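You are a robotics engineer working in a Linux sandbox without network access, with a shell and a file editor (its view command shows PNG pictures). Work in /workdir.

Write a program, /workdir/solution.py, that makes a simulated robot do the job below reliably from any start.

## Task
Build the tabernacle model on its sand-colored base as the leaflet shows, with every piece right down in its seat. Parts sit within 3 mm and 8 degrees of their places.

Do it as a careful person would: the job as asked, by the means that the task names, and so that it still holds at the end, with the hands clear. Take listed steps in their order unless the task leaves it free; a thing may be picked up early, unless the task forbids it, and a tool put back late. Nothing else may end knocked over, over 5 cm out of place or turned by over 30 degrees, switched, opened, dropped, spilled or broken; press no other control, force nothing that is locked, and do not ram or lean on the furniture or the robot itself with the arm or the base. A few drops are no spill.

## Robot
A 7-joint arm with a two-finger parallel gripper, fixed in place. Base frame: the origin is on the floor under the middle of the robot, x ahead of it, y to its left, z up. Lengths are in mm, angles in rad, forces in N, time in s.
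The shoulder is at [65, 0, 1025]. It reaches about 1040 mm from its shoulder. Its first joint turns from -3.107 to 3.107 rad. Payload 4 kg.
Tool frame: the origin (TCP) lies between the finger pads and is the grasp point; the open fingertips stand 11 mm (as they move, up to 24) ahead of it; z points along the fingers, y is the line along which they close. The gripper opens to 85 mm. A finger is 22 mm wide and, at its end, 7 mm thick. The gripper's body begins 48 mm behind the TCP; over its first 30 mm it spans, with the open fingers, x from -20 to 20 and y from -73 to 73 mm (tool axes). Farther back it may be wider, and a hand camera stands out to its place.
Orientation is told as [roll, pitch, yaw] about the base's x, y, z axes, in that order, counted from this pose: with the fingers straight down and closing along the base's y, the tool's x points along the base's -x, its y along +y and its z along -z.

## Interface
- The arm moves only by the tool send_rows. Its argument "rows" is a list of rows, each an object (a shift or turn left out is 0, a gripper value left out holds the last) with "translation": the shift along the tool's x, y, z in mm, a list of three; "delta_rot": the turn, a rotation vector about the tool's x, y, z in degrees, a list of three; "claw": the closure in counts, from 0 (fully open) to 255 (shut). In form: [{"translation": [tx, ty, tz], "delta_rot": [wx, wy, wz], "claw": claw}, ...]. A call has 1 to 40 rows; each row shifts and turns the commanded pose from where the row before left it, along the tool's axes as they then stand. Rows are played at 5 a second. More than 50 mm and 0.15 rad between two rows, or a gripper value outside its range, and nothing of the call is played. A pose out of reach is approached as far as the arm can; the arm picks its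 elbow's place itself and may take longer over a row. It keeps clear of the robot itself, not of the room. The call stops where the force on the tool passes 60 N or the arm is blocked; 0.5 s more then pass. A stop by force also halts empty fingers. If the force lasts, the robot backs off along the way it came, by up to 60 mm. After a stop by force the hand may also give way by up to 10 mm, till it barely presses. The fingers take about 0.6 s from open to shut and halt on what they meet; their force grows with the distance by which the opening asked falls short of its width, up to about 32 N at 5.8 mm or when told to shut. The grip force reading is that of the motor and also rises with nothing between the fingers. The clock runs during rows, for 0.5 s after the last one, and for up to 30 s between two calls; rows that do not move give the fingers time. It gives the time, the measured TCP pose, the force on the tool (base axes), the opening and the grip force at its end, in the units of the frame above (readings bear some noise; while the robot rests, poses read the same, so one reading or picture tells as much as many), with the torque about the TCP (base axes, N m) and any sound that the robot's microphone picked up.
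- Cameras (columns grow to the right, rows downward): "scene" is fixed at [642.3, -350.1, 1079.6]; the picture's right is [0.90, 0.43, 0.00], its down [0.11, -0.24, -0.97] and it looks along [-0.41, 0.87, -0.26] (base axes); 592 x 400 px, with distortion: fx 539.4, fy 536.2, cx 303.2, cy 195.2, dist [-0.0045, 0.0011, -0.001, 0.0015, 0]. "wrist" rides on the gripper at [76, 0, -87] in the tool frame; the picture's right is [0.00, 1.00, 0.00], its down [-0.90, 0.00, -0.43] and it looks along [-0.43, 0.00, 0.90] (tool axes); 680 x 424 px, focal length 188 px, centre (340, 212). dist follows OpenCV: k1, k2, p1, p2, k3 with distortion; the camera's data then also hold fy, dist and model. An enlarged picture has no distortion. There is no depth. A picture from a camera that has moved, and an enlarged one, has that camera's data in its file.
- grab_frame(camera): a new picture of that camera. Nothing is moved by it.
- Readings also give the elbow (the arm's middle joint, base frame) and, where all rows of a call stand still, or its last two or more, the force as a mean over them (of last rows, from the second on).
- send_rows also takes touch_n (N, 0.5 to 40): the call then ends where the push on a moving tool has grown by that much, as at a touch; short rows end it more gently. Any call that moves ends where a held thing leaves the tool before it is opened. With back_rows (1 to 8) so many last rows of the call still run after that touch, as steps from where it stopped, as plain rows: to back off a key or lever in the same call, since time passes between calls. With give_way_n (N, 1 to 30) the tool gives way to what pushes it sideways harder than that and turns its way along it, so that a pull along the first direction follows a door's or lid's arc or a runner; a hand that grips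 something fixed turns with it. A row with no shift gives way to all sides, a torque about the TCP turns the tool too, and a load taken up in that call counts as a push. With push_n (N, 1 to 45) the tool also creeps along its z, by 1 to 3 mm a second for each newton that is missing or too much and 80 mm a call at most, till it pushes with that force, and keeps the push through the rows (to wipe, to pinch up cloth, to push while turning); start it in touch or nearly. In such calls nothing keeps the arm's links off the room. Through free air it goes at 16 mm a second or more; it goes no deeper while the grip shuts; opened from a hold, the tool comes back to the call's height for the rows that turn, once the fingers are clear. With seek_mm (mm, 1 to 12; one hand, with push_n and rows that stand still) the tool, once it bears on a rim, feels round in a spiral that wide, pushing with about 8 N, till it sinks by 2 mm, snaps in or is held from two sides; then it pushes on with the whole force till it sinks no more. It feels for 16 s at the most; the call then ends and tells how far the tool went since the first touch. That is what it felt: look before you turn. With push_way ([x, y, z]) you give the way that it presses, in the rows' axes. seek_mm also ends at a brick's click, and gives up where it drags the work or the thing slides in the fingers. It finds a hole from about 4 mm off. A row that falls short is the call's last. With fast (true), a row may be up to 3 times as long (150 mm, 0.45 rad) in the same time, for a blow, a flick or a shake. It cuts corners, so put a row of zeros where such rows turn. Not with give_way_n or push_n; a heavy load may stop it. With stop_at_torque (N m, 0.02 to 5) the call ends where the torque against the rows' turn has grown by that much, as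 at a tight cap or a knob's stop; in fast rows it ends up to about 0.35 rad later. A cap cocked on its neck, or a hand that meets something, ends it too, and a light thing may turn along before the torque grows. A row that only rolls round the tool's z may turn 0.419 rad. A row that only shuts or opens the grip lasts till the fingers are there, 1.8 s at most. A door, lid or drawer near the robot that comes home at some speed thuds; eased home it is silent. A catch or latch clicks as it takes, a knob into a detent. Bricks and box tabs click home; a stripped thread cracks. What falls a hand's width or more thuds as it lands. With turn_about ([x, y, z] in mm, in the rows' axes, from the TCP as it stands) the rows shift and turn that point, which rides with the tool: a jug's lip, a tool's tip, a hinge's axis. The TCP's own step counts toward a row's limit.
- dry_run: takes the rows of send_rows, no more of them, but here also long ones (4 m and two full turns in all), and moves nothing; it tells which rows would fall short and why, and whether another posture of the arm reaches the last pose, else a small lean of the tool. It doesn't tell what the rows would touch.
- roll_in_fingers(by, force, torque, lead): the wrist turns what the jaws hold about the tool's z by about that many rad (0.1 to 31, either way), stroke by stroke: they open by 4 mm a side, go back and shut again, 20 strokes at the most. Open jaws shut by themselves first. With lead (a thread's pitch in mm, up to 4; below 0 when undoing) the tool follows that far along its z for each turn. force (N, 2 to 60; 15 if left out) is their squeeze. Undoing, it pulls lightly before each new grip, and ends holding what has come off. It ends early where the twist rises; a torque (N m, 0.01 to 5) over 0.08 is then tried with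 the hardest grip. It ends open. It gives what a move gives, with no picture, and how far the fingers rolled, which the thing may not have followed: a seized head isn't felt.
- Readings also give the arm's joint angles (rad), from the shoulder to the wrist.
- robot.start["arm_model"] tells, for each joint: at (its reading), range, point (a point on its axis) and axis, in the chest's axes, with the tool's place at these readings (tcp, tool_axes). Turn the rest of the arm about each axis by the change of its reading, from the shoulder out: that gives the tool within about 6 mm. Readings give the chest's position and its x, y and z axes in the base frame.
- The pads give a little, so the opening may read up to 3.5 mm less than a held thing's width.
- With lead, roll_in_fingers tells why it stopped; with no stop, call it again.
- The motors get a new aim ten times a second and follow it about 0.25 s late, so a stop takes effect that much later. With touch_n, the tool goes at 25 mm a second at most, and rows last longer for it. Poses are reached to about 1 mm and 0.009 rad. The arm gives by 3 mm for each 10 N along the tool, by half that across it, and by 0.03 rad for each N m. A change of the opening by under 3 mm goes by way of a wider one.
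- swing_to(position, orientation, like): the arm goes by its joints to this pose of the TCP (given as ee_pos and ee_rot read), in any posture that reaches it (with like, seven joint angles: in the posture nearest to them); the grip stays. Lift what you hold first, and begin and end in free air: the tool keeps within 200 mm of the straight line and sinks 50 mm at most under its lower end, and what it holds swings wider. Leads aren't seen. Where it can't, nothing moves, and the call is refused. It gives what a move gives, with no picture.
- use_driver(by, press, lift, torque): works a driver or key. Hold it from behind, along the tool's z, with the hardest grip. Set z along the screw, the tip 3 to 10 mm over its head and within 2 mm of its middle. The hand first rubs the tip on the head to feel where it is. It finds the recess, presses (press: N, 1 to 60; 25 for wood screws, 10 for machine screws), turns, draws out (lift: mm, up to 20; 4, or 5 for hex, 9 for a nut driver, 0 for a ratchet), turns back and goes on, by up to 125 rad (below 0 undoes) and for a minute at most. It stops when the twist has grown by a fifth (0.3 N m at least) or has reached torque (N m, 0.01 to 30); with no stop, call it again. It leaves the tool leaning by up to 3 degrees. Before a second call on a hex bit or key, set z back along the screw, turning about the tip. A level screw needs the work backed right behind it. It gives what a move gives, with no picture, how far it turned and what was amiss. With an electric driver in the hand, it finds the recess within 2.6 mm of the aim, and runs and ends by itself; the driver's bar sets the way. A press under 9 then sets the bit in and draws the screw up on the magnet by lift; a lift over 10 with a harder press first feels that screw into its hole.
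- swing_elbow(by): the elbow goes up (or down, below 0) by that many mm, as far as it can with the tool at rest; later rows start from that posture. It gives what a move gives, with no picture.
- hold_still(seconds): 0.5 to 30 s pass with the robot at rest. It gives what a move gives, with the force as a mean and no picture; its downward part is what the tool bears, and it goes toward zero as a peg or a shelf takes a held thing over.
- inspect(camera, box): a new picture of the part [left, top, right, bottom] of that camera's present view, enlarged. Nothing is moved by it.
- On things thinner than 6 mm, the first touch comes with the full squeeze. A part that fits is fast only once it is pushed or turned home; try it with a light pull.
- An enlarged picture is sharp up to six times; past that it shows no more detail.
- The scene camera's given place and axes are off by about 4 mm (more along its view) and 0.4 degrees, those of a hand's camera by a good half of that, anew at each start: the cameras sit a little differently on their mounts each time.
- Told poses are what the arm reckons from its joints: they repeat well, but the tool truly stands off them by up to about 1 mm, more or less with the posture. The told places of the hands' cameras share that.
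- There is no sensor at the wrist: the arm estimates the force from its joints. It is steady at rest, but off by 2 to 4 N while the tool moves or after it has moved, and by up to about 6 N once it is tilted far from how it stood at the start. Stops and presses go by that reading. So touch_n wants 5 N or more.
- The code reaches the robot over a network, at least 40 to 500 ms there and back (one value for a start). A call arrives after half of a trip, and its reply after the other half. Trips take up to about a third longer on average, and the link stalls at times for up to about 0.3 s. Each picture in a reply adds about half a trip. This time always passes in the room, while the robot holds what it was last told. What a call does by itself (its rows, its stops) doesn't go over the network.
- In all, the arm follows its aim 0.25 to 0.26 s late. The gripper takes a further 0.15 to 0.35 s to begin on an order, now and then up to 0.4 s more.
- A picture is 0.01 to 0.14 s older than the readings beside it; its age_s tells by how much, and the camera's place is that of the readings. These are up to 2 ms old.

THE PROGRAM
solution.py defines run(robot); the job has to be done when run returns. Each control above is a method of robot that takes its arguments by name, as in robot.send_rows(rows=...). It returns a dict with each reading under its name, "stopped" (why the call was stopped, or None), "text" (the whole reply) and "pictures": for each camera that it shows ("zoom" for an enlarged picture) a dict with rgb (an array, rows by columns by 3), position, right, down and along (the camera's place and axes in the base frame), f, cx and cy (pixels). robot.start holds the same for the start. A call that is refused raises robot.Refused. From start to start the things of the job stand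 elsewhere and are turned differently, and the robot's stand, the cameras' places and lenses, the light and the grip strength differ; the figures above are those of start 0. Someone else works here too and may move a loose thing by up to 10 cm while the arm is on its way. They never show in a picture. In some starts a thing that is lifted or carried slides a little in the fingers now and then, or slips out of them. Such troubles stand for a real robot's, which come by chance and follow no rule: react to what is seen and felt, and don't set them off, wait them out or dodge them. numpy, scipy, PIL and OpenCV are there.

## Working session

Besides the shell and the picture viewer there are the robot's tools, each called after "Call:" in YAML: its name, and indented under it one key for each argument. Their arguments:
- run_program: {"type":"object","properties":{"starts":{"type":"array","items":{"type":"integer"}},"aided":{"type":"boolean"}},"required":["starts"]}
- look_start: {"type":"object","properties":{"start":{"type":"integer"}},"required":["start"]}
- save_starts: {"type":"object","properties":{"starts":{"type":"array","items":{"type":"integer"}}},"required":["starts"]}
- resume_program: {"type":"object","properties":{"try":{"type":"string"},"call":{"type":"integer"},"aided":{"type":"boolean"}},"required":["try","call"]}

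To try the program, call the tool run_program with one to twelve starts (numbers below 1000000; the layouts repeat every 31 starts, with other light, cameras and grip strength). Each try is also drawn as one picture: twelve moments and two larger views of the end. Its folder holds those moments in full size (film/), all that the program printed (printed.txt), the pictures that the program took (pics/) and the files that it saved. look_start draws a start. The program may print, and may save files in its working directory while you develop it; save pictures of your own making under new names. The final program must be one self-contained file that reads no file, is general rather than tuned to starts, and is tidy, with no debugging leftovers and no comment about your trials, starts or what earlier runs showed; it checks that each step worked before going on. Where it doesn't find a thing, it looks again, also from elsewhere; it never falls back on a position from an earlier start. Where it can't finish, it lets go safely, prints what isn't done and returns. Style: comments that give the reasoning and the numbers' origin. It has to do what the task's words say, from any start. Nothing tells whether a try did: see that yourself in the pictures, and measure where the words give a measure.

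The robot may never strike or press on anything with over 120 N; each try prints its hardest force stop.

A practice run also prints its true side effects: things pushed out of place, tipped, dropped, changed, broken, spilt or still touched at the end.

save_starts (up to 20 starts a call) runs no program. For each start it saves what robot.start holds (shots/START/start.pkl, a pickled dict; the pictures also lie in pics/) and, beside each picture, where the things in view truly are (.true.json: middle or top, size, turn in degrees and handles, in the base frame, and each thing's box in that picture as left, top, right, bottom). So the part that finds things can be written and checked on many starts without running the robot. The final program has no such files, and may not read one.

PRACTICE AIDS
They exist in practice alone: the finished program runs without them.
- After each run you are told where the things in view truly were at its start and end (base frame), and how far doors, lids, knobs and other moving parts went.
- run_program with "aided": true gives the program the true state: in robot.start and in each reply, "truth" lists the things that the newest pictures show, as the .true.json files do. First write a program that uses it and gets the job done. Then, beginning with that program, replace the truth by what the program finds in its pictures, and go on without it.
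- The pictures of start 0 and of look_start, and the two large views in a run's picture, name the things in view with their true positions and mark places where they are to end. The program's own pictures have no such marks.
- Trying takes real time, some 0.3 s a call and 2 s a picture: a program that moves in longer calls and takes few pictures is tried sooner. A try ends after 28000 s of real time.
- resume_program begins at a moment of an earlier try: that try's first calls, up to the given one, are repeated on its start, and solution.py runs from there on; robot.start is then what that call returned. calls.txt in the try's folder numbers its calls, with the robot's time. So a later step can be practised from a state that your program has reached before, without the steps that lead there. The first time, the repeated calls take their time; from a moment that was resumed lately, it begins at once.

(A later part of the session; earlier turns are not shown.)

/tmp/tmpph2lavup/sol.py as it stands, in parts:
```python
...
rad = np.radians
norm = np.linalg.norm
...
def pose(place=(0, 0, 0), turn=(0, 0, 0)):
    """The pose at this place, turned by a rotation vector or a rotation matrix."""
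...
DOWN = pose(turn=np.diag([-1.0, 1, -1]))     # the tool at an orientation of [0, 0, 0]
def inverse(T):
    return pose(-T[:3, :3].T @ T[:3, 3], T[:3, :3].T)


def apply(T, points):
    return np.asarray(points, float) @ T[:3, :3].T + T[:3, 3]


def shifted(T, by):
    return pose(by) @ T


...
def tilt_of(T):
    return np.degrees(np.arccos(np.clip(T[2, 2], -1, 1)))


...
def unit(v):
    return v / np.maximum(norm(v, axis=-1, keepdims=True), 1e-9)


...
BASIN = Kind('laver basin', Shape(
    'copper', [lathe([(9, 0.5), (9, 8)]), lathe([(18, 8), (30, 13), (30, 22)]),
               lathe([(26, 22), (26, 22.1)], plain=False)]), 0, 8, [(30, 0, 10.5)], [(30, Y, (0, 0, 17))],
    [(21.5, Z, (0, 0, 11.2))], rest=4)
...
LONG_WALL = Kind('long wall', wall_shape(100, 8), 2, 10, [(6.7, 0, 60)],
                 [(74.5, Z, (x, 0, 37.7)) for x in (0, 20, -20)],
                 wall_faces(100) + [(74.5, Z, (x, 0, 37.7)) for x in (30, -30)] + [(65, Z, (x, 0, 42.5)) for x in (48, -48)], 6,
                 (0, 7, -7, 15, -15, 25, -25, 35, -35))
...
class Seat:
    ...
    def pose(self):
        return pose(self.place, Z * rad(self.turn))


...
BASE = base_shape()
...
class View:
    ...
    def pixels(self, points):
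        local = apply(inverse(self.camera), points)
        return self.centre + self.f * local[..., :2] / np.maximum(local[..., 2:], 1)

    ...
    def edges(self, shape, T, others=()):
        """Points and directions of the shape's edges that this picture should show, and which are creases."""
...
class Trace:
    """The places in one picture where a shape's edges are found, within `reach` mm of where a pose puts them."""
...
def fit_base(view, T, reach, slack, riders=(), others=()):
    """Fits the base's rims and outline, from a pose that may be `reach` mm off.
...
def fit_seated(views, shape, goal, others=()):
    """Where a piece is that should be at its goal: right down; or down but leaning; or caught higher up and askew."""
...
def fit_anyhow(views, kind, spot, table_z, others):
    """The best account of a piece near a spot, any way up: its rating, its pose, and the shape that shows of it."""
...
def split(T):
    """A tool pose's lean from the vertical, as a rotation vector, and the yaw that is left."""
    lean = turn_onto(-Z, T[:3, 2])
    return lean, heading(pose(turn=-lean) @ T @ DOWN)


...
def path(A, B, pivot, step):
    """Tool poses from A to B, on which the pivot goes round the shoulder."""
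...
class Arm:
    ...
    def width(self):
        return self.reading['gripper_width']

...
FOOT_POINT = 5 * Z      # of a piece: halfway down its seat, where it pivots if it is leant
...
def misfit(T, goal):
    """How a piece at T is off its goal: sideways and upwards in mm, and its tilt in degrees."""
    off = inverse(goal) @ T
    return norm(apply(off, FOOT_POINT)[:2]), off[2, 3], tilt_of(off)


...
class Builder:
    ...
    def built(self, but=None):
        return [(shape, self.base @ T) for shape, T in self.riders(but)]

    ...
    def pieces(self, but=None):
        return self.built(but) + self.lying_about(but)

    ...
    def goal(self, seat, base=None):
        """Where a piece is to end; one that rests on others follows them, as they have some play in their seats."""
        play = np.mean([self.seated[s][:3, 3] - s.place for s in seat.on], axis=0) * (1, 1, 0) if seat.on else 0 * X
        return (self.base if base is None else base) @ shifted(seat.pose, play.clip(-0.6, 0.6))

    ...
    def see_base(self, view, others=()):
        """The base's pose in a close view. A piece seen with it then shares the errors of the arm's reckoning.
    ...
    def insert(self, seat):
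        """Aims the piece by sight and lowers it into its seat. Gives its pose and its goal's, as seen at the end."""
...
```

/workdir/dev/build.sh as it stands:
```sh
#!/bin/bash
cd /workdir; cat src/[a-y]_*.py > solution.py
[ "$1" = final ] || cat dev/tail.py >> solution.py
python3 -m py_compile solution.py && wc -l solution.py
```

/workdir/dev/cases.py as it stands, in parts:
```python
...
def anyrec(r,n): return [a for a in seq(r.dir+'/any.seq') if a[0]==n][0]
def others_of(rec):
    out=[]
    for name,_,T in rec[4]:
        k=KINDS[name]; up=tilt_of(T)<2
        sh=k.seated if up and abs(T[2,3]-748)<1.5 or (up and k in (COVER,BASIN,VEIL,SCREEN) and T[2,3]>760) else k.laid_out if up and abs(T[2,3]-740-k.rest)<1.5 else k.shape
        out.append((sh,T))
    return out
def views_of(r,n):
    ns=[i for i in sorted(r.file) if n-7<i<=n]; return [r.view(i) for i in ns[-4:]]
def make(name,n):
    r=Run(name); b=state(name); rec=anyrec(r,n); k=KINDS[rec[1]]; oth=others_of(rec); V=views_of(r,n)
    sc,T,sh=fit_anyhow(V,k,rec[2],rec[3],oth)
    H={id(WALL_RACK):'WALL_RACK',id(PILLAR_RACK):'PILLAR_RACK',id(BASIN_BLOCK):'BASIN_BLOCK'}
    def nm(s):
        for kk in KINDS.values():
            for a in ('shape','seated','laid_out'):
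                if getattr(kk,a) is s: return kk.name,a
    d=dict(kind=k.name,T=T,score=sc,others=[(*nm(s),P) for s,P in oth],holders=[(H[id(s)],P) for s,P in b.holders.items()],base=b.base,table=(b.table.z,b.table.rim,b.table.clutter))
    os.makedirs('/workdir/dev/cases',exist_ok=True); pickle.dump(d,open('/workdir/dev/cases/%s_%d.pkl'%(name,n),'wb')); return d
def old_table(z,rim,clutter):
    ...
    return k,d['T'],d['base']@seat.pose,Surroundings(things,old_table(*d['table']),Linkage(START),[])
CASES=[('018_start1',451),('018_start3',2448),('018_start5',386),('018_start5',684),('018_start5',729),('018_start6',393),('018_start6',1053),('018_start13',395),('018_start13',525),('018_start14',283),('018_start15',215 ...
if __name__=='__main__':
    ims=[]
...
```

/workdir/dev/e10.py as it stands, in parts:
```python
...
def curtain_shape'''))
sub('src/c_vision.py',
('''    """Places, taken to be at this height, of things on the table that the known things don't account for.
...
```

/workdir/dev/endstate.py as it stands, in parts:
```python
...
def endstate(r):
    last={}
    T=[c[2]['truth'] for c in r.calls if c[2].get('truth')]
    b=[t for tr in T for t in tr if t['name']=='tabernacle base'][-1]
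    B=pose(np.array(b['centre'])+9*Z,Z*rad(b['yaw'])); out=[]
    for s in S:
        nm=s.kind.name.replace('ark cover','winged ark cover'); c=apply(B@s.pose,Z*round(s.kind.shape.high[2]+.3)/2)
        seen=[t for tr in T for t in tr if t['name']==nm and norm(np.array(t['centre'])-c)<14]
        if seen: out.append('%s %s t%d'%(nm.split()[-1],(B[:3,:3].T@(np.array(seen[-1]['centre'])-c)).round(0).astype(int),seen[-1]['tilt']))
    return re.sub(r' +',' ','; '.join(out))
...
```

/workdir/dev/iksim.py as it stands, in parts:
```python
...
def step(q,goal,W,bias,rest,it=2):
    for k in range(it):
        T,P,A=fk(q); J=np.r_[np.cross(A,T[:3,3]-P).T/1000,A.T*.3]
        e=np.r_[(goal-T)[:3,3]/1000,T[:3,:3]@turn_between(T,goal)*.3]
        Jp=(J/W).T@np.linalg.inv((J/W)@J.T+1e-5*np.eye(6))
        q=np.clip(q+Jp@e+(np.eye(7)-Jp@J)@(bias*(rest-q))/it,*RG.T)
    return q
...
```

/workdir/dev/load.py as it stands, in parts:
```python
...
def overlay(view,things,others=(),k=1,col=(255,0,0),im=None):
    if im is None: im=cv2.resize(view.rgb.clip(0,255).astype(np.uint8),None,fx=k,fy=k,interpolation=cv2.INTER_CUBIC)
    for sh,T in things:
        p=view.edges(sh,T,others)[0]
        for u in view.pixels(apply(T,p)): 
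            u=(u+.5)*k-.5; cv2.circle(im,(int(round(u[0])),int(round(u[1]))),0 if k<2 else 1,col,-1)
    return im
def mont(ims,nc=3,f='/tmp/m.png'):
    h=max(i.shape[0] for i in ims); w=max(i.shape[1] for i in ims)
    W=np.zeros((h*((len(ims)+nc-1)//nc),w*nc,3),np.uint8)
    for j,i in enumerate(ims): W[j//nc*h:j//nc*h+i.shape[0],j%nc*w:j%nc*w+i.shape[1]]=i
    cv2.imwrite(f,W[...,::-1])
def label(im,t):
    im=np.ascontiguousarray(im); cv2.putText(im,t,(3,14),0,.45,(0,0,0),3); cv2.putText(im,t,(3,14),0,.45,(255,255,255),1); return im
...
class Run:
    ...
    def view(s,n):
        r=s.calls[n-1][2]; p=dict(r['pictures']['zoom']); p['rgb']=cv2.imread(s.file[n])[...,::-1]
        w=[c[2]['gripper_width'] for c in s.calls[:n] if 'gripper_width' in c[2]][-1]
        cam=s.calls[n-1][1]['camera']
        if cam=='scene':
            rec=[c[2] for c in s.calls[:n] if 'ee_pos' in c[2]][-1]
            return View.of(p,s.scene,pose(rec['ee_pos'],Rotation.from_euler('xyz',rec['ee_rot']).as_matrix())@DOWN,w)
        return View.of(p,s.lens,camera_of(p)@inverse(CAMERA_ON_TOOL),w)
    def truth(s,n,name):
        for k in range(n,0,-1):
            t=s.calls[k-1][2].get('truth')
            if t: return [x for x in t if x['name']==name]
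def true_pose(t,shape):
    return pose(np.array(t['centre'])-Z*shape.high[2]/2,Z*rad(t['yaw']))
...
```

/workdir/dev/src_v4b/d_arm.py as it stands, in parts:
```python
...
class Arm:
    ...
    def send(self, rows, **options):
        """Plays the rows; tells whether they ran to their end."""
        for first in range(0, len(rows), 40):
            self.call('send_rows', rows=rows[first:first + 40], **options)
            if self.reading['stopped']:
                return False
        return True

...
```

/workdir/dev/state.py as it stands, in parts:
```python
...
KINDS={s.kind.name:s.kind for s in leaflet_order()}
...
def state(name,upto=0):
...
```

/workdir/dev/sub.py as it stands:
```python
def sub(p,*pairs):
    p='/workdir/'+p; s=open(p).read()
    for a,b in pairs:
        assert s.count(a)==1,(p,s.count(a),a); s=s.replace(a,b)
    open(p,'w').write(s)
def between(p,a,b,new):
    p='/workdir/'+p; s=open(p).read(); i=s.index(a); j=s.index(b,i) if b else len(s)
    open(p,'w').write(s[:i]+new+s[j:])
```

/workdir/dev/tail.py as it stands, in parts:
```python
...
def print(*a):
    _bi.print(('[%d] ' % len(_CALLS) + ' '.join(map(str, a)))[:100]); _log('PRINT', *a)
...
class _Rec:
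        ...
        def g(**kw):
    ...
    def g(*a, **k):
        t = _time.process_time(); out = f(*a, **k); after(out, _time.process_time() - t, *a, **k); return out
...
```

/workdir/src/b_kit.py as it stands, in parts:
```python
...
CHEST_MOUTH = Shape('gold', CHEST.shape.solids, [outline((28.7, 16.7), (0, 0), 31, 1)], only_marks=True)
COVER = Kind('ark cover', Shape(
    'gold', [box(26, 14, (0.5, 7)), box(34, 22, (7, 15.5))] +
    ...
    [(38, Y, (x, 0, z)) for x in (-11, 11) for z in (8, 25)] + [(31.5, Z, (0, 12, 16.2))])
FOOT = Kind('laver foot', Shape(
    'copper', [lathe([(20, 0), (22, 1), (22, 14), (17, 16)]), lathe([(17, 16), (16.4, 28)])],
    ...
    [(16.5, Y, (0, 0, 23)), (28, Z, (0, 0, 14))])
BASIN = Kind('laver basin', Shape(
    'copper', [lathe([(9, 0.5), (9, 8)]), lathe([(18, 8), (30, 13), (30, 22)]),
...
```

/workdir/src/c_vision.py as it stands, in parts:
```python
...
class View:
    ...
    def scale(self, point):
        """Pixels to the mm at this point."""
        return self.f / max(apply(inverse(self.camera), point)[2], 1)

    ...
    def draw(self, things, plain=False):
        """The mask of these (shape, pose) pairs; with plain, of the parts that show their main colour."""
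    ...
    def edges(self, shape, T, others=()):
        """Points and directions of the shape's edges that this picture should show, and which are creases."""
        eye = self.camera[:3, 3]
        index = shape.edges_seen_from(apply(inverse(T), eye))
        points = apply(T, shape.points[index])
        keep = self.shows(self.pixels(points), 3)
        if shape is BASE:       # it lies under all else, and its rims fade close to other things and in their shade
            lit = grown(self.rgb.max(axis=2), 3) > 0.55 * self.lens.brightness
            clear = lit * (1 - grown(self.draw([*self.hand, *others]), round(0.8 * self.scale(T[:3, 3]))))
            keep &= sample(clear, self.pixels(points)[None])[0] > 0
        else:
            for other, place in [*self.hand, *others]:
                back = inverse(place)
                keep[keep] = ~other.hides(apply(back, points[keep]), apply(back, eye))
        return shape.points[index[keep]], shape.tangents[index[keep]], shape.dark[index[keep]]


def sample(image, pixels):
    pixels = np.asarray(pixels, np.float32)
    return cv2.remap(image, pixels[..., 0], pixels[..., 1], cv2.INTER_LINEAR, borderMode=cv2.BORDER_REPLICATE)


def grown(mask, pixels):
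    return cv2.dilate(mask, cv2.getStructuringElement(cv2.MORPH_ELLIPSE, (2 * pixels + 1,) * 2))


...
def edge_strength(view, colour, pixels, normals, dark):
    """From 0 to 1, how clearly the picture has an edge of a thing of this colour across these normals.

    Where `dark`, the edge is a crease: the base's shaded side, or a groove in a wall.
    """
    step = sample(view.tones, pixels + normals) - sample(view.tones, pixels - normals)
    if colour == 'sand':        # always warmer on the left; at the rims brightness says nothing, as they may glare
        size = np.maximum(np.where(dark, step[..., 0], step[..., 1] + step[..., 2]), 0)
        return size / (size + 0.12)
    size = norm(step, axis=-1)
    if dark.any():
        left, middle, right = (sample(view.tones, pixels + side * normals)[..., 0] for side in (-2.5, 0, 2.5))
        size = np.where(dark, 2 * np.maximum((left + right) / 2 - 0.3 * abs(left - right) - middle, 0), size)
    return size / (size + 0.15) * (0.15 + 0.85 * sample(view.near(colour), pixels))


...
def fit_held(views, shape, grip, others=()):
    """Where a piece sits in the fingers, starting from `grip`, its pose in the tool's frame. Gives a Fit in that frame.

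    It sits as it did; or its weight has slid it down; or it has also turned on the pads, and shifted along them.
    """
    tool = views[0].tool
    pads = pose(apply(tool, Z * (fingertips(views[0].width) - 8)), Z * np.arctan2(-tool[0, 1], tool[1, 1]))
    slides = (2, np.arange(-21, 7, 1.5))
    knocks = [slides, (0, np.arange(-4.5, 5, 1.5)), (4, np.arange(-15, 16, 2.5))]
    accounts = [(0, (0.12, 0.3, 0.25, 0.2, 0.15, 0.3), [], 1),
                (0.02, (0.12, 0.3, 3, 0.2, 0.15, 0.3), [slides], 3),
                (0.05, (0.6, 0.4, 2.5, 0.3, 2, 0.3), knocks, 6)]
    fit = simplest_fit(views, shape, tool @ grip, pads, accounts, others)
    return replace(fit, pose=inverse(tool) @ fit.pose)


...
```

```bash
cd /workdir/dev && cat > /tmp/e1.py <<'EOF'
import sys; sys.path.insert(0,'/workdir/dev')
from sub import *
sub('src/c_vision.py',
("""    It sits as it did; or its weight has slid it down; or it has also turned on the pads, and shifted along them.
""","""    It sits as it did; or its weight has slid it down; or it has also turned on the pads, and shifted along them by a
    little, or by as much as their width.
"""),
("""    accounts = [(0, (0.12, 0.3, 0.25, 0.2, 0.15, 0.3), [], 1),
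                (0.02, (0.12, 0.3, 3, 0.2, 0.15, 0.3), [slides], 3),
                (0.05, (0.6, 0.4, 2.5, 0.3, 2, 0.3), knocks, 6)]
""","""    slips = [(2, np.arange(-24, 7, 2)), (0, np.arange(-20, 21, 2)), (4, np.arange(-15, 16, 5))]
    accounts = [(0, (0.12, 0.3, 0.25, 0.2, 0.15, 0.3), [], 1),
                (0.02, (0.12, 0.3, 3, 0.2, 0.15, 0.3), [slides], 3),
                (0.05, (0.6, 0.4, 2.5, 0.3, 2, 0.3), knocks, 6),
                (0.1, (5, 0.4, 5, 0.3, 5, 0.3), slips, 10)]
"""))
EOF
python3 /tmp/e1.py; cat > t_held.py <<'EOF'
from cases import *
TN={'ark cover':'winged ark cover','laver foot':'basin foot','laver basin':'basin'}
def tool_of(rec): return pose(rec['ee_pos'],Rotation.from_euler('xyz',rec['ee_rot']).as_matrix())@DOWN
def replay(name,n):
    r=Run(name); kn=re.search(r'\[%d\]   held (.*?) \d\.\d\d'%n,r.log).group(1); k=KINDS[kn]
    head=r.log[:r.log.index('[%d]   held'%n)]
    m=list(re.finditer(r'\[(\d+)\]   match %s \S+ \[(.*?)\]'%kn,head))[-1]; v=np.array(m.group(2).split(),float); P=pose(v[:3],rad(v[3:]))
    c=[i for i in range(int(m.group(1)),n) if r.calls[i][0]=='send_rows' and r.calls[i][1]['rows'][0].get('claw')==255][0]
    tool=tool_of(r.calls[c][2]); g=inverse(tool)@P; g[1,3]-=apply(g,k.shape.middle)[1]
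    up=len(re.findall(r'CHECK .* True',head)); b=state(name,min(up,18)); oth=b.built()
    V=[r.view(n-1),r.view(n)]; t=time.time(); f=fit_held(V,k.shape,g,oth); t=time.time()-t
    W=V[0].tool@f.pose; tr=r.truth(n,TN.get(kn,kn)) or []
    mid=apply(W,Z*k.shape.high[2]/2); tr=sorted(tr,key=lambda x:norm(x['centre']-mid))
    print(name,n,kn,'%.2f'%f.support,'d',apply(f.pose,FOOT_POINT)-apply(g,FOOT_POINT),'tilt %.1f'%tilt_of(W),'err',(mid-tr[0]['centre'],tr[0]['tilt']) if tr else None,'t%.1f'%t,flush=True)
    return [label(cv2.resize(overlay(v,[(k.shape,W)],oth),(500,312),interpolation=cv2.INTER_AREA),'%s %d'%(name,n)) for v in V]
if __name__=='__main__':
    C=[('021_start71',162),('020_start34',157),('018_start13',151),('021_start63',422),('019_start16',263),('019_start19',756),('018_start6',285),('020_start45',390)]
    mont([i for c in C for i in replay(*c)],4)
EOF
python3 t_held.py
```

```text
021_start71 162 incense altar 0.85 d [-15.93   0.08  13.1 ] tilt 6.4 err (array([ 0.26,  0.88, -0.66]), 6) t2.9
020_start34 157 incense altar 0.85 d [-15.86   0.24  11.44] tilt 7.0 err (array([ 0.76,  1.  , -0.49]), 7) t3.1
018_start13 151 lampstand 0.62 d [ 9.62  0.4  12.7 ] tilt 1.9 err None t4.3
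021_start63 422 long wall 0.74 d [-5.39 -0.38 11.97] tilt 1.9 err (array([ 0.61,  0.39, -0.34]), 2) t5.0
019_start16 263 pillar 0.78 d [ 4.9   0.1  16.94] tilt 2.2 err (array([-1.96,  0.3 , -2.41]), 1) t3.7
019_start19 756 long wall 0.69 d [-0.94 -0.49 11.5 ] tilt 1.2 err (array([ 1.87, -0.98, -1.89]), 2) t4.9
018_start6 285 lampstand 0.13 d [0.24 0.34 0.26] tilt 79.2 err None t3.5
020_start45 390 long wall 0.55 d [1.44 0.43 0.94] tilt 0.2 err (array([ -0.2 ,  -0.25, -10.62]), 179) t4.0
```

View /tmp/m.png

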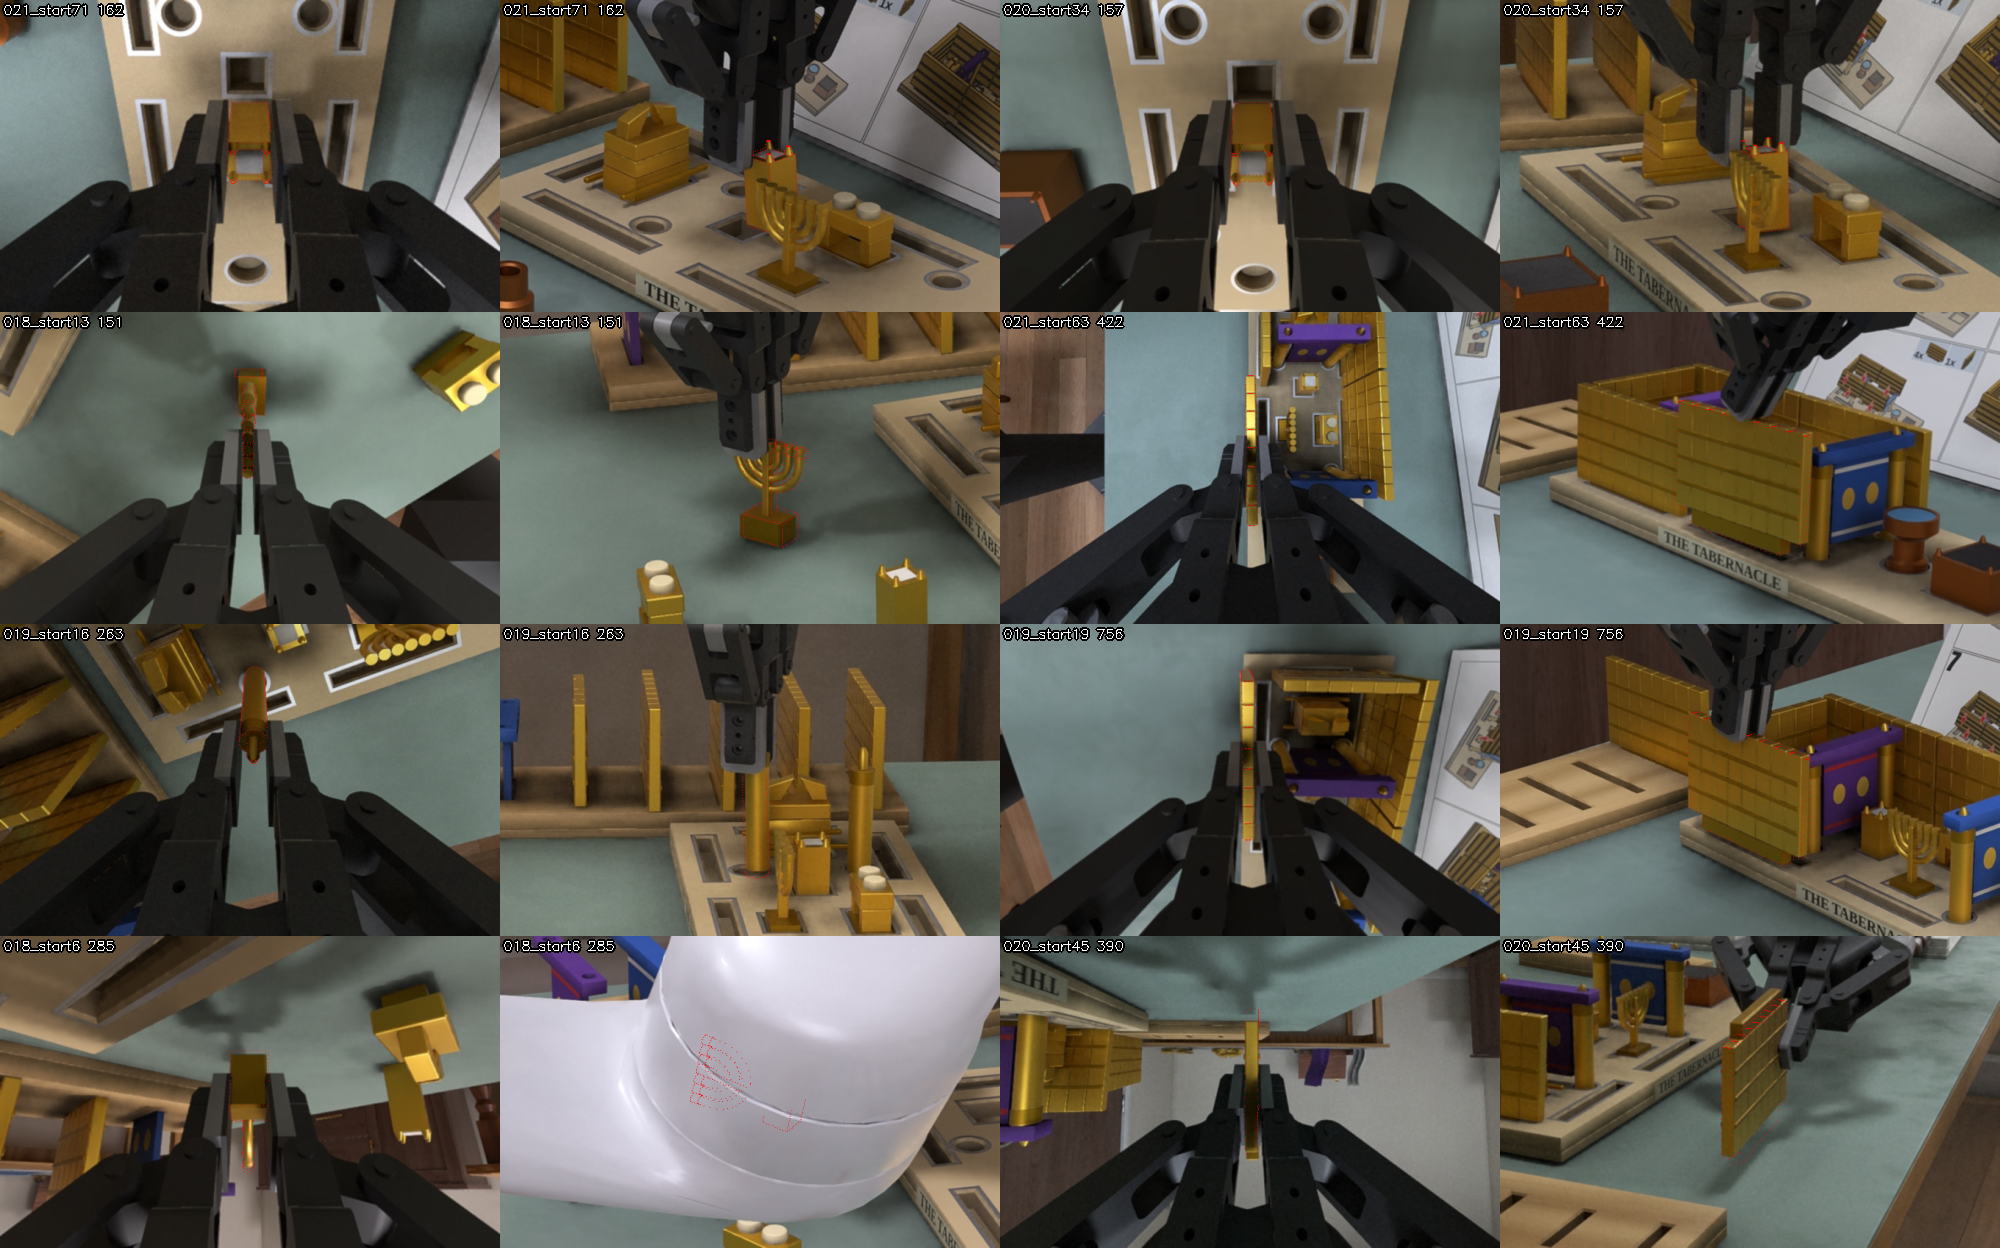

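```bash
cd /workdir/dev && grep "  base \|PLAN" ../runs/021_start74/log.txt | awk -F'[][]' '$2>=372' | cut -c1-110 | head -42; for f in ../runs/021_start*/log.txt; do awk -v n=${f:12:7} '/PLAN/{k=$3" "$4} /WIGGLE/{print n,$1,k}' $f; done
```

```text
[380]   base 0.78 254 [-0.12 -0.75 -0.49  0.1  -0.02 -0.03] t0.1
[384]   base 0.67 278 [ 0.    0.43 -0.27 -0.01  0.02  0.03] t0.1
[384]   base 0.67 278 [ 0.    0.43 -0.27 -0.01  0.02  0.03] t0.2
[388]   base 0.79 229 [ 0.12 -0.35 -0.57  0.05 -0.   -0.02] t0.1
[391]   base 0.80 305 [ 0.13  0.3  -0.19 -0.04 -0.02  0.04] t0.1
[391] PLAN long wall cost 1.7 w6.7 tilt 0 slide -7 lean 0.0/0.0 t0.1 rt1499 [215.96 571.98 746.66]
[400]   base 0.75 177 [-0.28  0.16 -1.32 -0.02 -0.06 -0.15] t0.1
[404]   base 0.77 128 [-0.14 -0.26 -0.37 -0.   -0.03  0.17] t0.1
[408]   base 0.80 98 [-0.13  0.32 -0.51  0.   -0.05  0.01] t0.1
[411]   base 0.71 297 [ 0.12 -0.25 -0.39  0.05  0.06  0.  ] t0.1
[411] PLAN long wall cost 0.4 w6.7 tilt 0 slide 0 lean 0.0/0.0 t0.0 rt1582 [242.99 604.12 746.69]
[421]   base 0.69 185 [-0.   -0.17 -0.53 -0.05  0.05  0.14] t0.1
[421]   base 0.69 185 [-0.01 -0.17 -0.52 -0.05  0.05  0.14] t0.2
[425]   base 0.51 137 [-0.15 -0.39 -0.44  0.03  0.2  -0.08] t0.1
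[425]   base 0.53 111 [-2.94 -0.33  0.56 -0.03 -0.04 -0.12] t0.2
[429]   base 0.46 104 [-2.6   0.19  0.37 -0.02 -0.09  0.05] t0.1
[429]   base 0.46 107 [-2.55  0.15  0.34 -0.02 -0.09  0.02] t0.1
[432]   base 0.50 100 [ 0.07 -0.1   0.33 -0.03 -0.05  0.06] t0.1
[432]   base 0.30 103 [ 0.38  9.85 -0.14  0.01  0.08  1.28] t0.1
[436]   base 0.42 109 [ 2.33  0.11 -0.23  0.04  0.15 -0.08] t0.1
[436]   base 0.28 134 [ 3.58  9.    0.06  0.03  0.09 -2.24] t0.1
[440]   base 0.49 102 [-0.04 -0.44 -0.1   0.06  0.16 -0.27] t0.1
[440]   base 0.50 101 [ 0.06 -0.51 -0.14  0.06  0.16 -0.36] t0.2
[443]   base 0.54 244 [ 0.13 -0.01 -0.72 -0.04  0.02  0.23] t0.1
[443]   base 0.54 244 [ 0.13 -0.01 -0.72 -0.04  0.01  0.24] t0.2
[445]   base 0.61 351 [ 0.65  0.46 -0.34  0.1  -0.17 -0.08] t0.1
[445]   base 0.61 342 [ 0.59  0.46 -0.28  0.1  -0.19 -0.08] t0.2
[445]   base 0.61 353 [ 0.09  0.02 -0.55  0.1  -0.21 -0.02] t0.1
[445]   base 0.61 353 [ 0.08  0.01 -0.54  0.1  -0.21 -0.01] t0.2
[445]   base 0.60 358 [ 0.01 -0.01 -0.6   0.11 -0.23  0.  ] t0.1
[445]   base 0.60 358 [ 0.01 -0.   -0.6   0.11 -0.23  0.  ] t0.2
[445]   base 0.60 357 [ 0.    0.01 -0.59  0.1  -0.22 -0.  ] t0.1
[445]   base 0.60 357 [ 0.    0.01 -0.59  0.1  -0.23 -0.  ] t0.2
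[445]   base 0.60 358 [-0.    0.   -0.59  0.1  -0.22 -0.  ] t0.1
[445]   base 0.60 358 [-0.    0.   -0.59  0.11 -0.22 -0.  ] t0.2
[445]   base 0.60 358 [ 0.   -0.   -0.6   0.1  -0.23  0.  ] t0.1
[445]   base 0.60 358 [ 0.   -0.   -0.6   0.11 -0.23  0.  ] t0.2
[445]   base 0.60 359 [-0.    0.   -0.59  0.1  -0.23  0.  ] t0.1
[445]   base 0.60 359 [-0.    0.   -0.6   0.11 -0.22 -0.  ] t0.2
[445]   base 0.60 359 [-0.   -0.   -0.6   0.11 -0.23  0.  ] t0.1
[445]   base 0.60 359 [-0.   -0.   -0.59  0.1  -0.23  0.  ] t0.2
[445]   base 0.60 359 [ 0.   -0.   -0.6   0.11 -0.23 -0.  ] t0.1
start62 [400] short wall
start62 [446] long wall
start62 [471] long wall
start63 [339] short wall
start64 [109] lampstand cost
start64 [378] long wall
start65 [93] lampstand cost
start65 [117] bread table
start65 [346] short wall
start65 [391] long wall
start66 [290] bronze altar
start66 [355] short wall
start66 [379] long wall
start66 [403] long wall
start66 [455] long wall
start67 [117] bread table
start67 [366] long wall
start69 [356] long wall
start70 [118] lampstand cost
start71 [183] incense altar
start72 [56] ark chest
start72 [183] pillar cost
start72 [387] long wall
start73 [135] incense altar
start73 [386] long wall
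start74 [96] lampstand cost
start74 [283] bronze altar
start74 [437] long wall
```

```bash
cd /workdir/dev && cat > /tmp/t2.py <<'EOF'
import sys; sys.path.insert(0,'/workdir/dev')
from t_held import *
r=Run('021_start74'); b=state('021_start74',18)
ims=[]
for n in (428,431):
    v=r.view(n); g=b.base@b.seats[18].pose
    P=shifted(g,Z*(15 if n==428 else 13)); oth=[*b.pieces(),(LONG_WALL.shape,P)]
    f=fit_base(v,b.base,0,(1.5, 1.5, 0.7, 0.15, 0.15, 0.5),(),oth); print(f.support,f.count,six(inverse(b.base)@f.pose))
    T=b.base
    e=v.edges(BASE,T,oth); tr=Trace(v,BASE,T,e,3); k=3
    im=cv2.resize((255*(v.rgb/255).clip(0,1)**.6).astype(np.uint8),None,fx=k,fy=k,interpolation=cv2.INTER_CUBIC)
    for p,q,t in zip(v.pixels(apply(T,e[0])),tr.found,tr.trust):
        a,c=[tuple(int(round(x)) for x in (u+.5)*k-.5) for u in (p,q)]
        cv2.circle(im,a,1,(255,0,0),-1)
        if t>.2: cv2.line(im,a,c,(0,int(255*t),0),2)
    ims.append(im[0:1100,850:1750])
mont(ims,2)
EOF
python3 /tmp/t2.py
```

```text
0.373836352749009 104 [-0.3   0.27 -0.38  0.01  0.06  0.06]
0.45446695348597366 101 [-0.54  0.11 -0.56  0.03  0.16  0.12]
```

View /tmp/m.png

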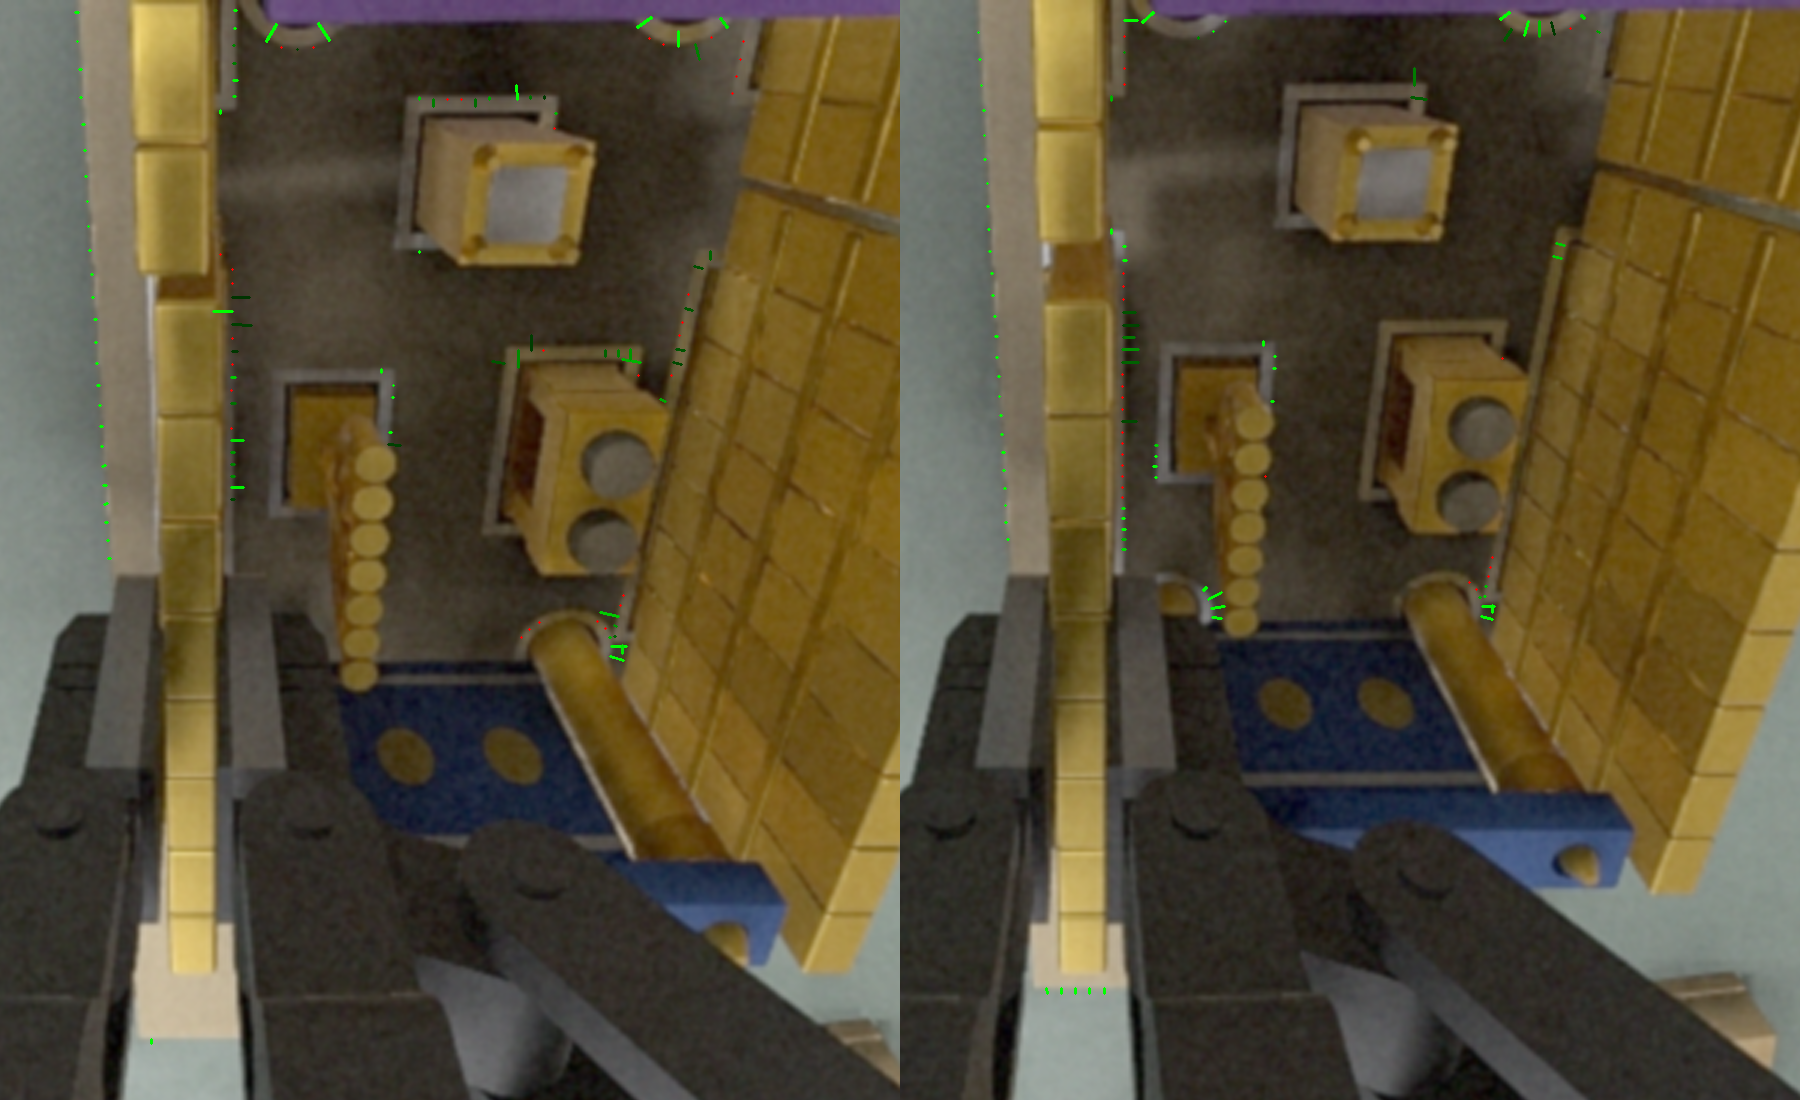

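```bash
cd /workdir/dev && cat > t_shade.py <<'EOF'
from t_held import *
f='/workdir/dev/cases/shade.pkl'
if not os.path.exists(f):
    D=[]
    for d in sorted(glob.glob('/workdir/runs/021_start*')):
        name=os.path.basename(d); r=Run(name); b=state(name); done=0
        for m in re.finditer(r'\[(\d+)\] (?:  held (.*?) \d\.\d\d .* nv 2|CHECK (.*?) True)',r.log):
            n=int(m.group(1))
            if m.group(3):
                if done<19 and b.seats[done].kind.name==m.group(3): do(b,b.seats[done]); done+=1
                elif done==19: D.append((name,n,19,b.pieces(),r.base)); break
                continue
            if done>=19 or (done<14 and done not in (4,8,10,13)): continue
            k=b.seats[done].kind; tr=r.truth(n,TN.get(k.name,k.name)); g=b.base@b.seats[done].pose
            if not tr: continue
            t=min(tr,key=lambda x:norm(x['centre']-apply(g,Z*(10+k.shape.high[2]/2))))
            if norm((t['centre']-g[:3,3])[:2])>20: continue
            D.append((name,n-1,done,[(s.kind.seated,b.base@T) for s,T in b.seated.items()]+[(k.shape,true_pose(t,k.shape))],r.base))
    def nm(s):
        for kk in KINDS.values():
            for a in ('shape','seated','laid_out'):
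                if getattr(kk,a) is s: return kk.name,a
    pickle.dump([(a,b,c,[(*nm(s),T) for s,T in o],e) for a,b,c,o,e in D],open(f,'wb'))
D=pickle.load(open(f,'rb')); R={}; out={}
rng=np.random.default_rng(0)
for name,n,done,o,base in D:
    if name not in R: R={name:Run(name)}
    v=R[name].view(n); oth=[(getattr(KINDS[a],b),T) for a,b,T in o]
    fit=fit_base(v,base@pose((*rng.normal(size=2)*.7,0)),0,(1.5, 1.5, 0.7, 0.15, 0.15, 0.5),(),oth)
    wrong=fit_base(v,base@pose((*(14*unit(rng.normal(size=2))),0)),0,(1.5, 1.5, 0.7, 0.15, 0.15, 0.5),(),oth)
    at=apply(inverse(base),oth[-1][1][:3,3])*(1,1,0); e=apply(inverse(base)@fit.pose,at)-at
    out.setdefault(done,[]).append((fit.support,fit.count,*e,wrong.support))
for k in sorted(out):
    a=np.array(out[k]); print(k,len(a),'sup min %.2f med %.2f'%(a[:,0].min(),np.median(a[:,0])),'count',int(np.median(a[:,1])),'rms',np.sqrt((a[:,2:5]**2).mean(0)),'max',abs(a[:,2:4]).max(0),'wrong med %.2f max %.2f'%(np.median(a[:,5]),a[:,5].max()))
EOF
python3 t_shade.py; cp ../src/c_vision.py /tmp/c_old.py; cat > /tmp/e1.py <<'EOF'
import sys; sys.path.insert(0,'/workdir/dev')
from sub import *
sub('src/c_vision.py',
("""    if colour == 'sand':        # always warmer on the left; at the rims brightness says nothing, as they may glare
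        size = np.maximum(np.where(dark, step[..., 0], step[..., 1] + step[..., 2]), 0)
""","""    if colour == 'sand':
        # Sand is warmer than the rims, which may look darker or glare. In the walls' shade they are just brighter.
        left = sample(view.rgb[..., 0], pixels + 2 * normals) / view.lens.brightness
        rim = step[..., 1] + step[..., 2] - step[..., 0] * np.clip((0.8 - left) / 0.2, 0, 1)
        size = np.maximum(np.where(dark, step[..., 0], rim), 0)
"""),
("""        if shape is BASE:       # it lies under all else, and its rims fade close to other things and in their shade
            lit = grown(self.rgb.max(axis=2), 3) > 0.55 * self.lens.brightness
            clear = lit * (1 - grown(self.draw([*self.hand, *others]), round(0.8 * self.scale(T[:3, 3]))))
""","""        if shape is BASE:       # it lies under all else, and its rims fade close to other things
            clear = 1 - grown(self.draw([*self.hand, *others]), round(0.8 * self.scale(T[:3, 3])))
"""))
EOF
python3 /tmp/e1.py; python3 t_shade.py
```

```text
4 43 sup min 0.85 med 0.91 count 229 rms [0.29 0.36 0.87] max [0.74 0.7 ] wrong med 0.21 max 0.59
8 36 sup min 0.84 med 0.90 count 224 rms [0.32 0.29 0.63] max [0.68 0.8 ] wrong med 0.21 max 0.58
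10 63 sup min 0.33 med 0.82 count 501 rms [0.46 0.55 0.9 ] max [1.38 1.21] wrong med 0.23 max 0.50
14 33 sup min 0.68 med 0.81 count 415 rms [0.43 0.57 0.49] max [0.9  1.39] wrong med 0.27 max 0.64
15 34 sup min 0.60 med 0.77 count 188 rms [0.38 0.67 0.7 ] max [0.9  1.25] wrong med 0.29 max 0.67
16 33 sup min 0.60 med 0.69 count 262 rms [0.26 0.41 0.64] max [0.59 1.03] wrong med 0.20 max 0.47
17 30 sup min 0.50 med 0.73 count 151 rms [0.45 0.44 0.74] max [0.97 1.13] wrong med 0.25 max 0.61
18 38 sup min 0.41 med 0.64 count 139 rms [0.6  0.38 0.62] max [1.98 0.9 ] wrong med 0.22 max 0.54
19 10 sup min 0.46 med 0.60 count 327 rms [0.22 0.25 1.1 ] max [0.53 0.46] wrong med 0.19 max 0.51
4 43 sup min 0.84 med 0.91 count 230 rms [0.29 0.37 0.89] max [0.76 0.71] wrong med 0.22 max 0.58
8 36 sup min 0.85 med 0.93 count 223 rms [0.32 0.29 0.64] max [0.67 0.79] wrong med 0.23 max 0.58
10 63 sup min 0.46 med 0.83 count 511 rms [0.53 0.55 0.94] max [2.15 1.44] wrong med 0.24 max 0.48
14 33 sup min 0.70 med 0.80 count 429 rms [0.4  0.57 0.44] max [0.82 1.38] wrong med 0.29 max 0.60
15 34 sup min 0.60 med 0.78 count 212 rms [0.37 0.6  0.82] max [0.91 1.59] wrong med 0.31 max 0.65
16 33 sup min 0.64 med 0.76 count 287 rms [0.26 0.26 0.82] max [0.58 0.75] wrong med 0.22 max 0.48
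17 30 sup min 0.68 med 0.82 count 188 rms [0.42 0.42 0.82] max [0.78 1.17] wrong med 0.32 max 0.63
18 38 sup min 0.72 med 0.87 count 217 rms [0.35 0.3  0.64] max [0.67 0.67] wrong med 0.19 max 0.44
19 10 sup min 0.68 med 0.78 count 477 rms [0.21 0.2  1.26] max [0.57 0.41] wrong med 0.25 max 0.48
```

```bash
cd /workdir/dev && cat > /tmp/t2.py <<'EOF'
import sys; sys.path.insert(0,'/workdir/dev')
from t_held import *
D=pickle.load(open('/workdir/dev/cases/shade.pkl','rb')); R={}; L=[]
for name,n,done,o,base in D:
    if done!=10: continue
    if name not in R: R={name:Run(name)}
    v=R[name].view(n); oth=[(getattr(KINDS[a],b),T) for a,b,T in o]
    fit=fit_base(v,base,0,(1.5, 1.5, 0.7, 0.15, 0.15, 0.5),(),oth)
    L.append((round(fit.support,2),name,n,six(inverse(base)@fit.pose)))
for l in sorted(L,key=lambda l:l[0])[:10]: print(*l)
EOF
python3 /tmp/t2.py; grep -c . /dev/null; grep "^\[50[0-2]\]" ../runs/021_start62/log.txt | grep CHECK | wc -l
```

```text
0.46 021_start62 465 [ 0.16 -1.1  -1.19 -0.1  -0.03 -0.2 ]
0.47 021_start62 461 [-0.06 -1.24 -1.42 -0.16 -0.06 -0.29]
0.48 021_start62 423 [-0.65 -0.48 -0.21  0.04 -0.   -0.17]
0.49 021_start62 473 [ 0.   -0.88 -0.14  0.09  0.14  0.02]
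0.5 021_start62 469 [-0.05 -0.8  -0.34  0.13  0.1   0.01]
0.5 021_start62 486 [-0.01 -0.39 -1.33  0.    0.01  0.17]
0.54 021_start62 415 [-0.96  0.25 -0.03  0.06 -0.3   0.41]
0.55 021_start62 419 [-0.8  -0.59 -0.57  0.02  0.06  0.01]
0.59 021_start62 490 [-0.02 -0.65 -0.96 -0.05  0.08  0.  ]
0.6 021_start62 329 [-0.29  0.41 -0.85  0.    0.04  0.08]
0
13
```

```bash
cd /workdir/dev && ./build.sh && cat > /tmp/t2.py <<'EOF'
import sys; sys.path.insert(0,'/workdir/dev')
from t_held import *
def check(name,upto,idx,ns):
    r=Run(name); b=state(name,upto); s=b.seats[idx]; b.loose=[p for p in b.loose if p.kind is not s.kind]
    V=[r.view(n) for n in ns]; base=b.see_base(V[0],[(s.kind.seated,b.goal(s))]); t=time.time()
    f=fit_seated(V,s.kind.seated,b.goal(s,base),b.pieces(but=s)); print(name,ns,s.kind.name,'%.2f'%f.support,np.array(misfit(f.pose,b.goal(s,base))),'t%.1f'%(time.time()-t))
def last4(name,n): return [i for i in sorted(Run(name).file) if n-7<i<=n][-4:]
check('021_start64',19,13,[448]); check('021_start64',19,13,[450]); check('021_start64',19,13,last4('021_start64',492))
for nm,idx in (('021_start62',10),('021_start72',12)):
    n=int(re.search(r'\[(\d+)\] ANYHOW',Run(nm).log).group(1)); print(re.search(r'.*ANYHOW.*',Run(nm).log).group(0)); check(nm,idx,idx,last4(nm,n))
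r=Run('021_start64'); rec=anyrec(r,492); print(fit_anyhow(views_of(r,492),BASIN,rec[2],rec[3],others_of(rec))[:2])
EOF
python3 /tmp/t2.py; grep -B6 "^\[899\] PRINT laver" ../runs/021_start64/log.txt | cut -c1-250
```

```text
2479 solution.py
021_start64 [448] laver basin 0.41 [ 0.12 -0.06  0.36] t0.5
021_start64 [450] laver basin 0.34 [ 0.44 -0.07  0.4 ] t0.4
021_start64 [487, 489, 491, 492] laver basin 0.78 [ 0.21 -0.14  0.18] t2.2
[321] ANYHOW door screen 0.63 mid [386.13 471.14 791.24] up [-0.  0.  1.] spot [385.21 470.08 754.98] t21.8
021_start62 [316, 318, 320, 321] door screen 0.60 [ 0.51 -0.19  0.48] t2.8
[329] ANYHOW laver foot 0.78 mid [541.96 409.14 761.71] up [ 0. -0.  1.] spot [541.54 408.29 754.47] t7.3
021_start72 [324, 326, 328, 329] laver foot 0.69 [0.22 0.03 0.02] t1.5
(np.float64(0.26971218946345715), array([[ -0.41,  -0.77,  -0.49, 349.9 ],
       [  0.49,  -0.64,   0.59, 424.  ],
       [ -0.77,   0.  ,   0.64, 743.25],
       [  0.  ,   0.  ,   0.  ,   1.  ]]))
[896]     send_rows 31 {} [-6.8, 600.2, 914.9] F [-1.2, 1.5, 2.3] w 85.2 q357 [-0.1, 0.3, 1.3] 
[898]     send_rows 17 {} [-3.2, 528.2, 894.4] F [0.2, -1.6, 2.7] w 85.2 q357 [-0.1, 0.3, 0.3] stopped in row 11: the arm was blocked (arm near the robot's body); the commanded pose is now the measured one
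[898] REFUSED swing_to it found no way there; nothing moved
[898] REFUSED swing_to it found no way there; nothing moved
[898] REFUSED swing_to it found no way there; nothing moved
[899]     send_rows 8 {} [-2.3, 520.6, 891.5] F [-1.9, -1.0, 1.4] w 85.2 q357 [-0.1, 0.2, 0.2] stopped in row 3: the arm was blocked (arm near the robot's body); the commanded pose is now the measured one
[899] PRINT laver basin: the arm didn't arrive (stopped in row 3: the arm was blocked (arm near the robot's body); the commanded pose is now the measured one)
```

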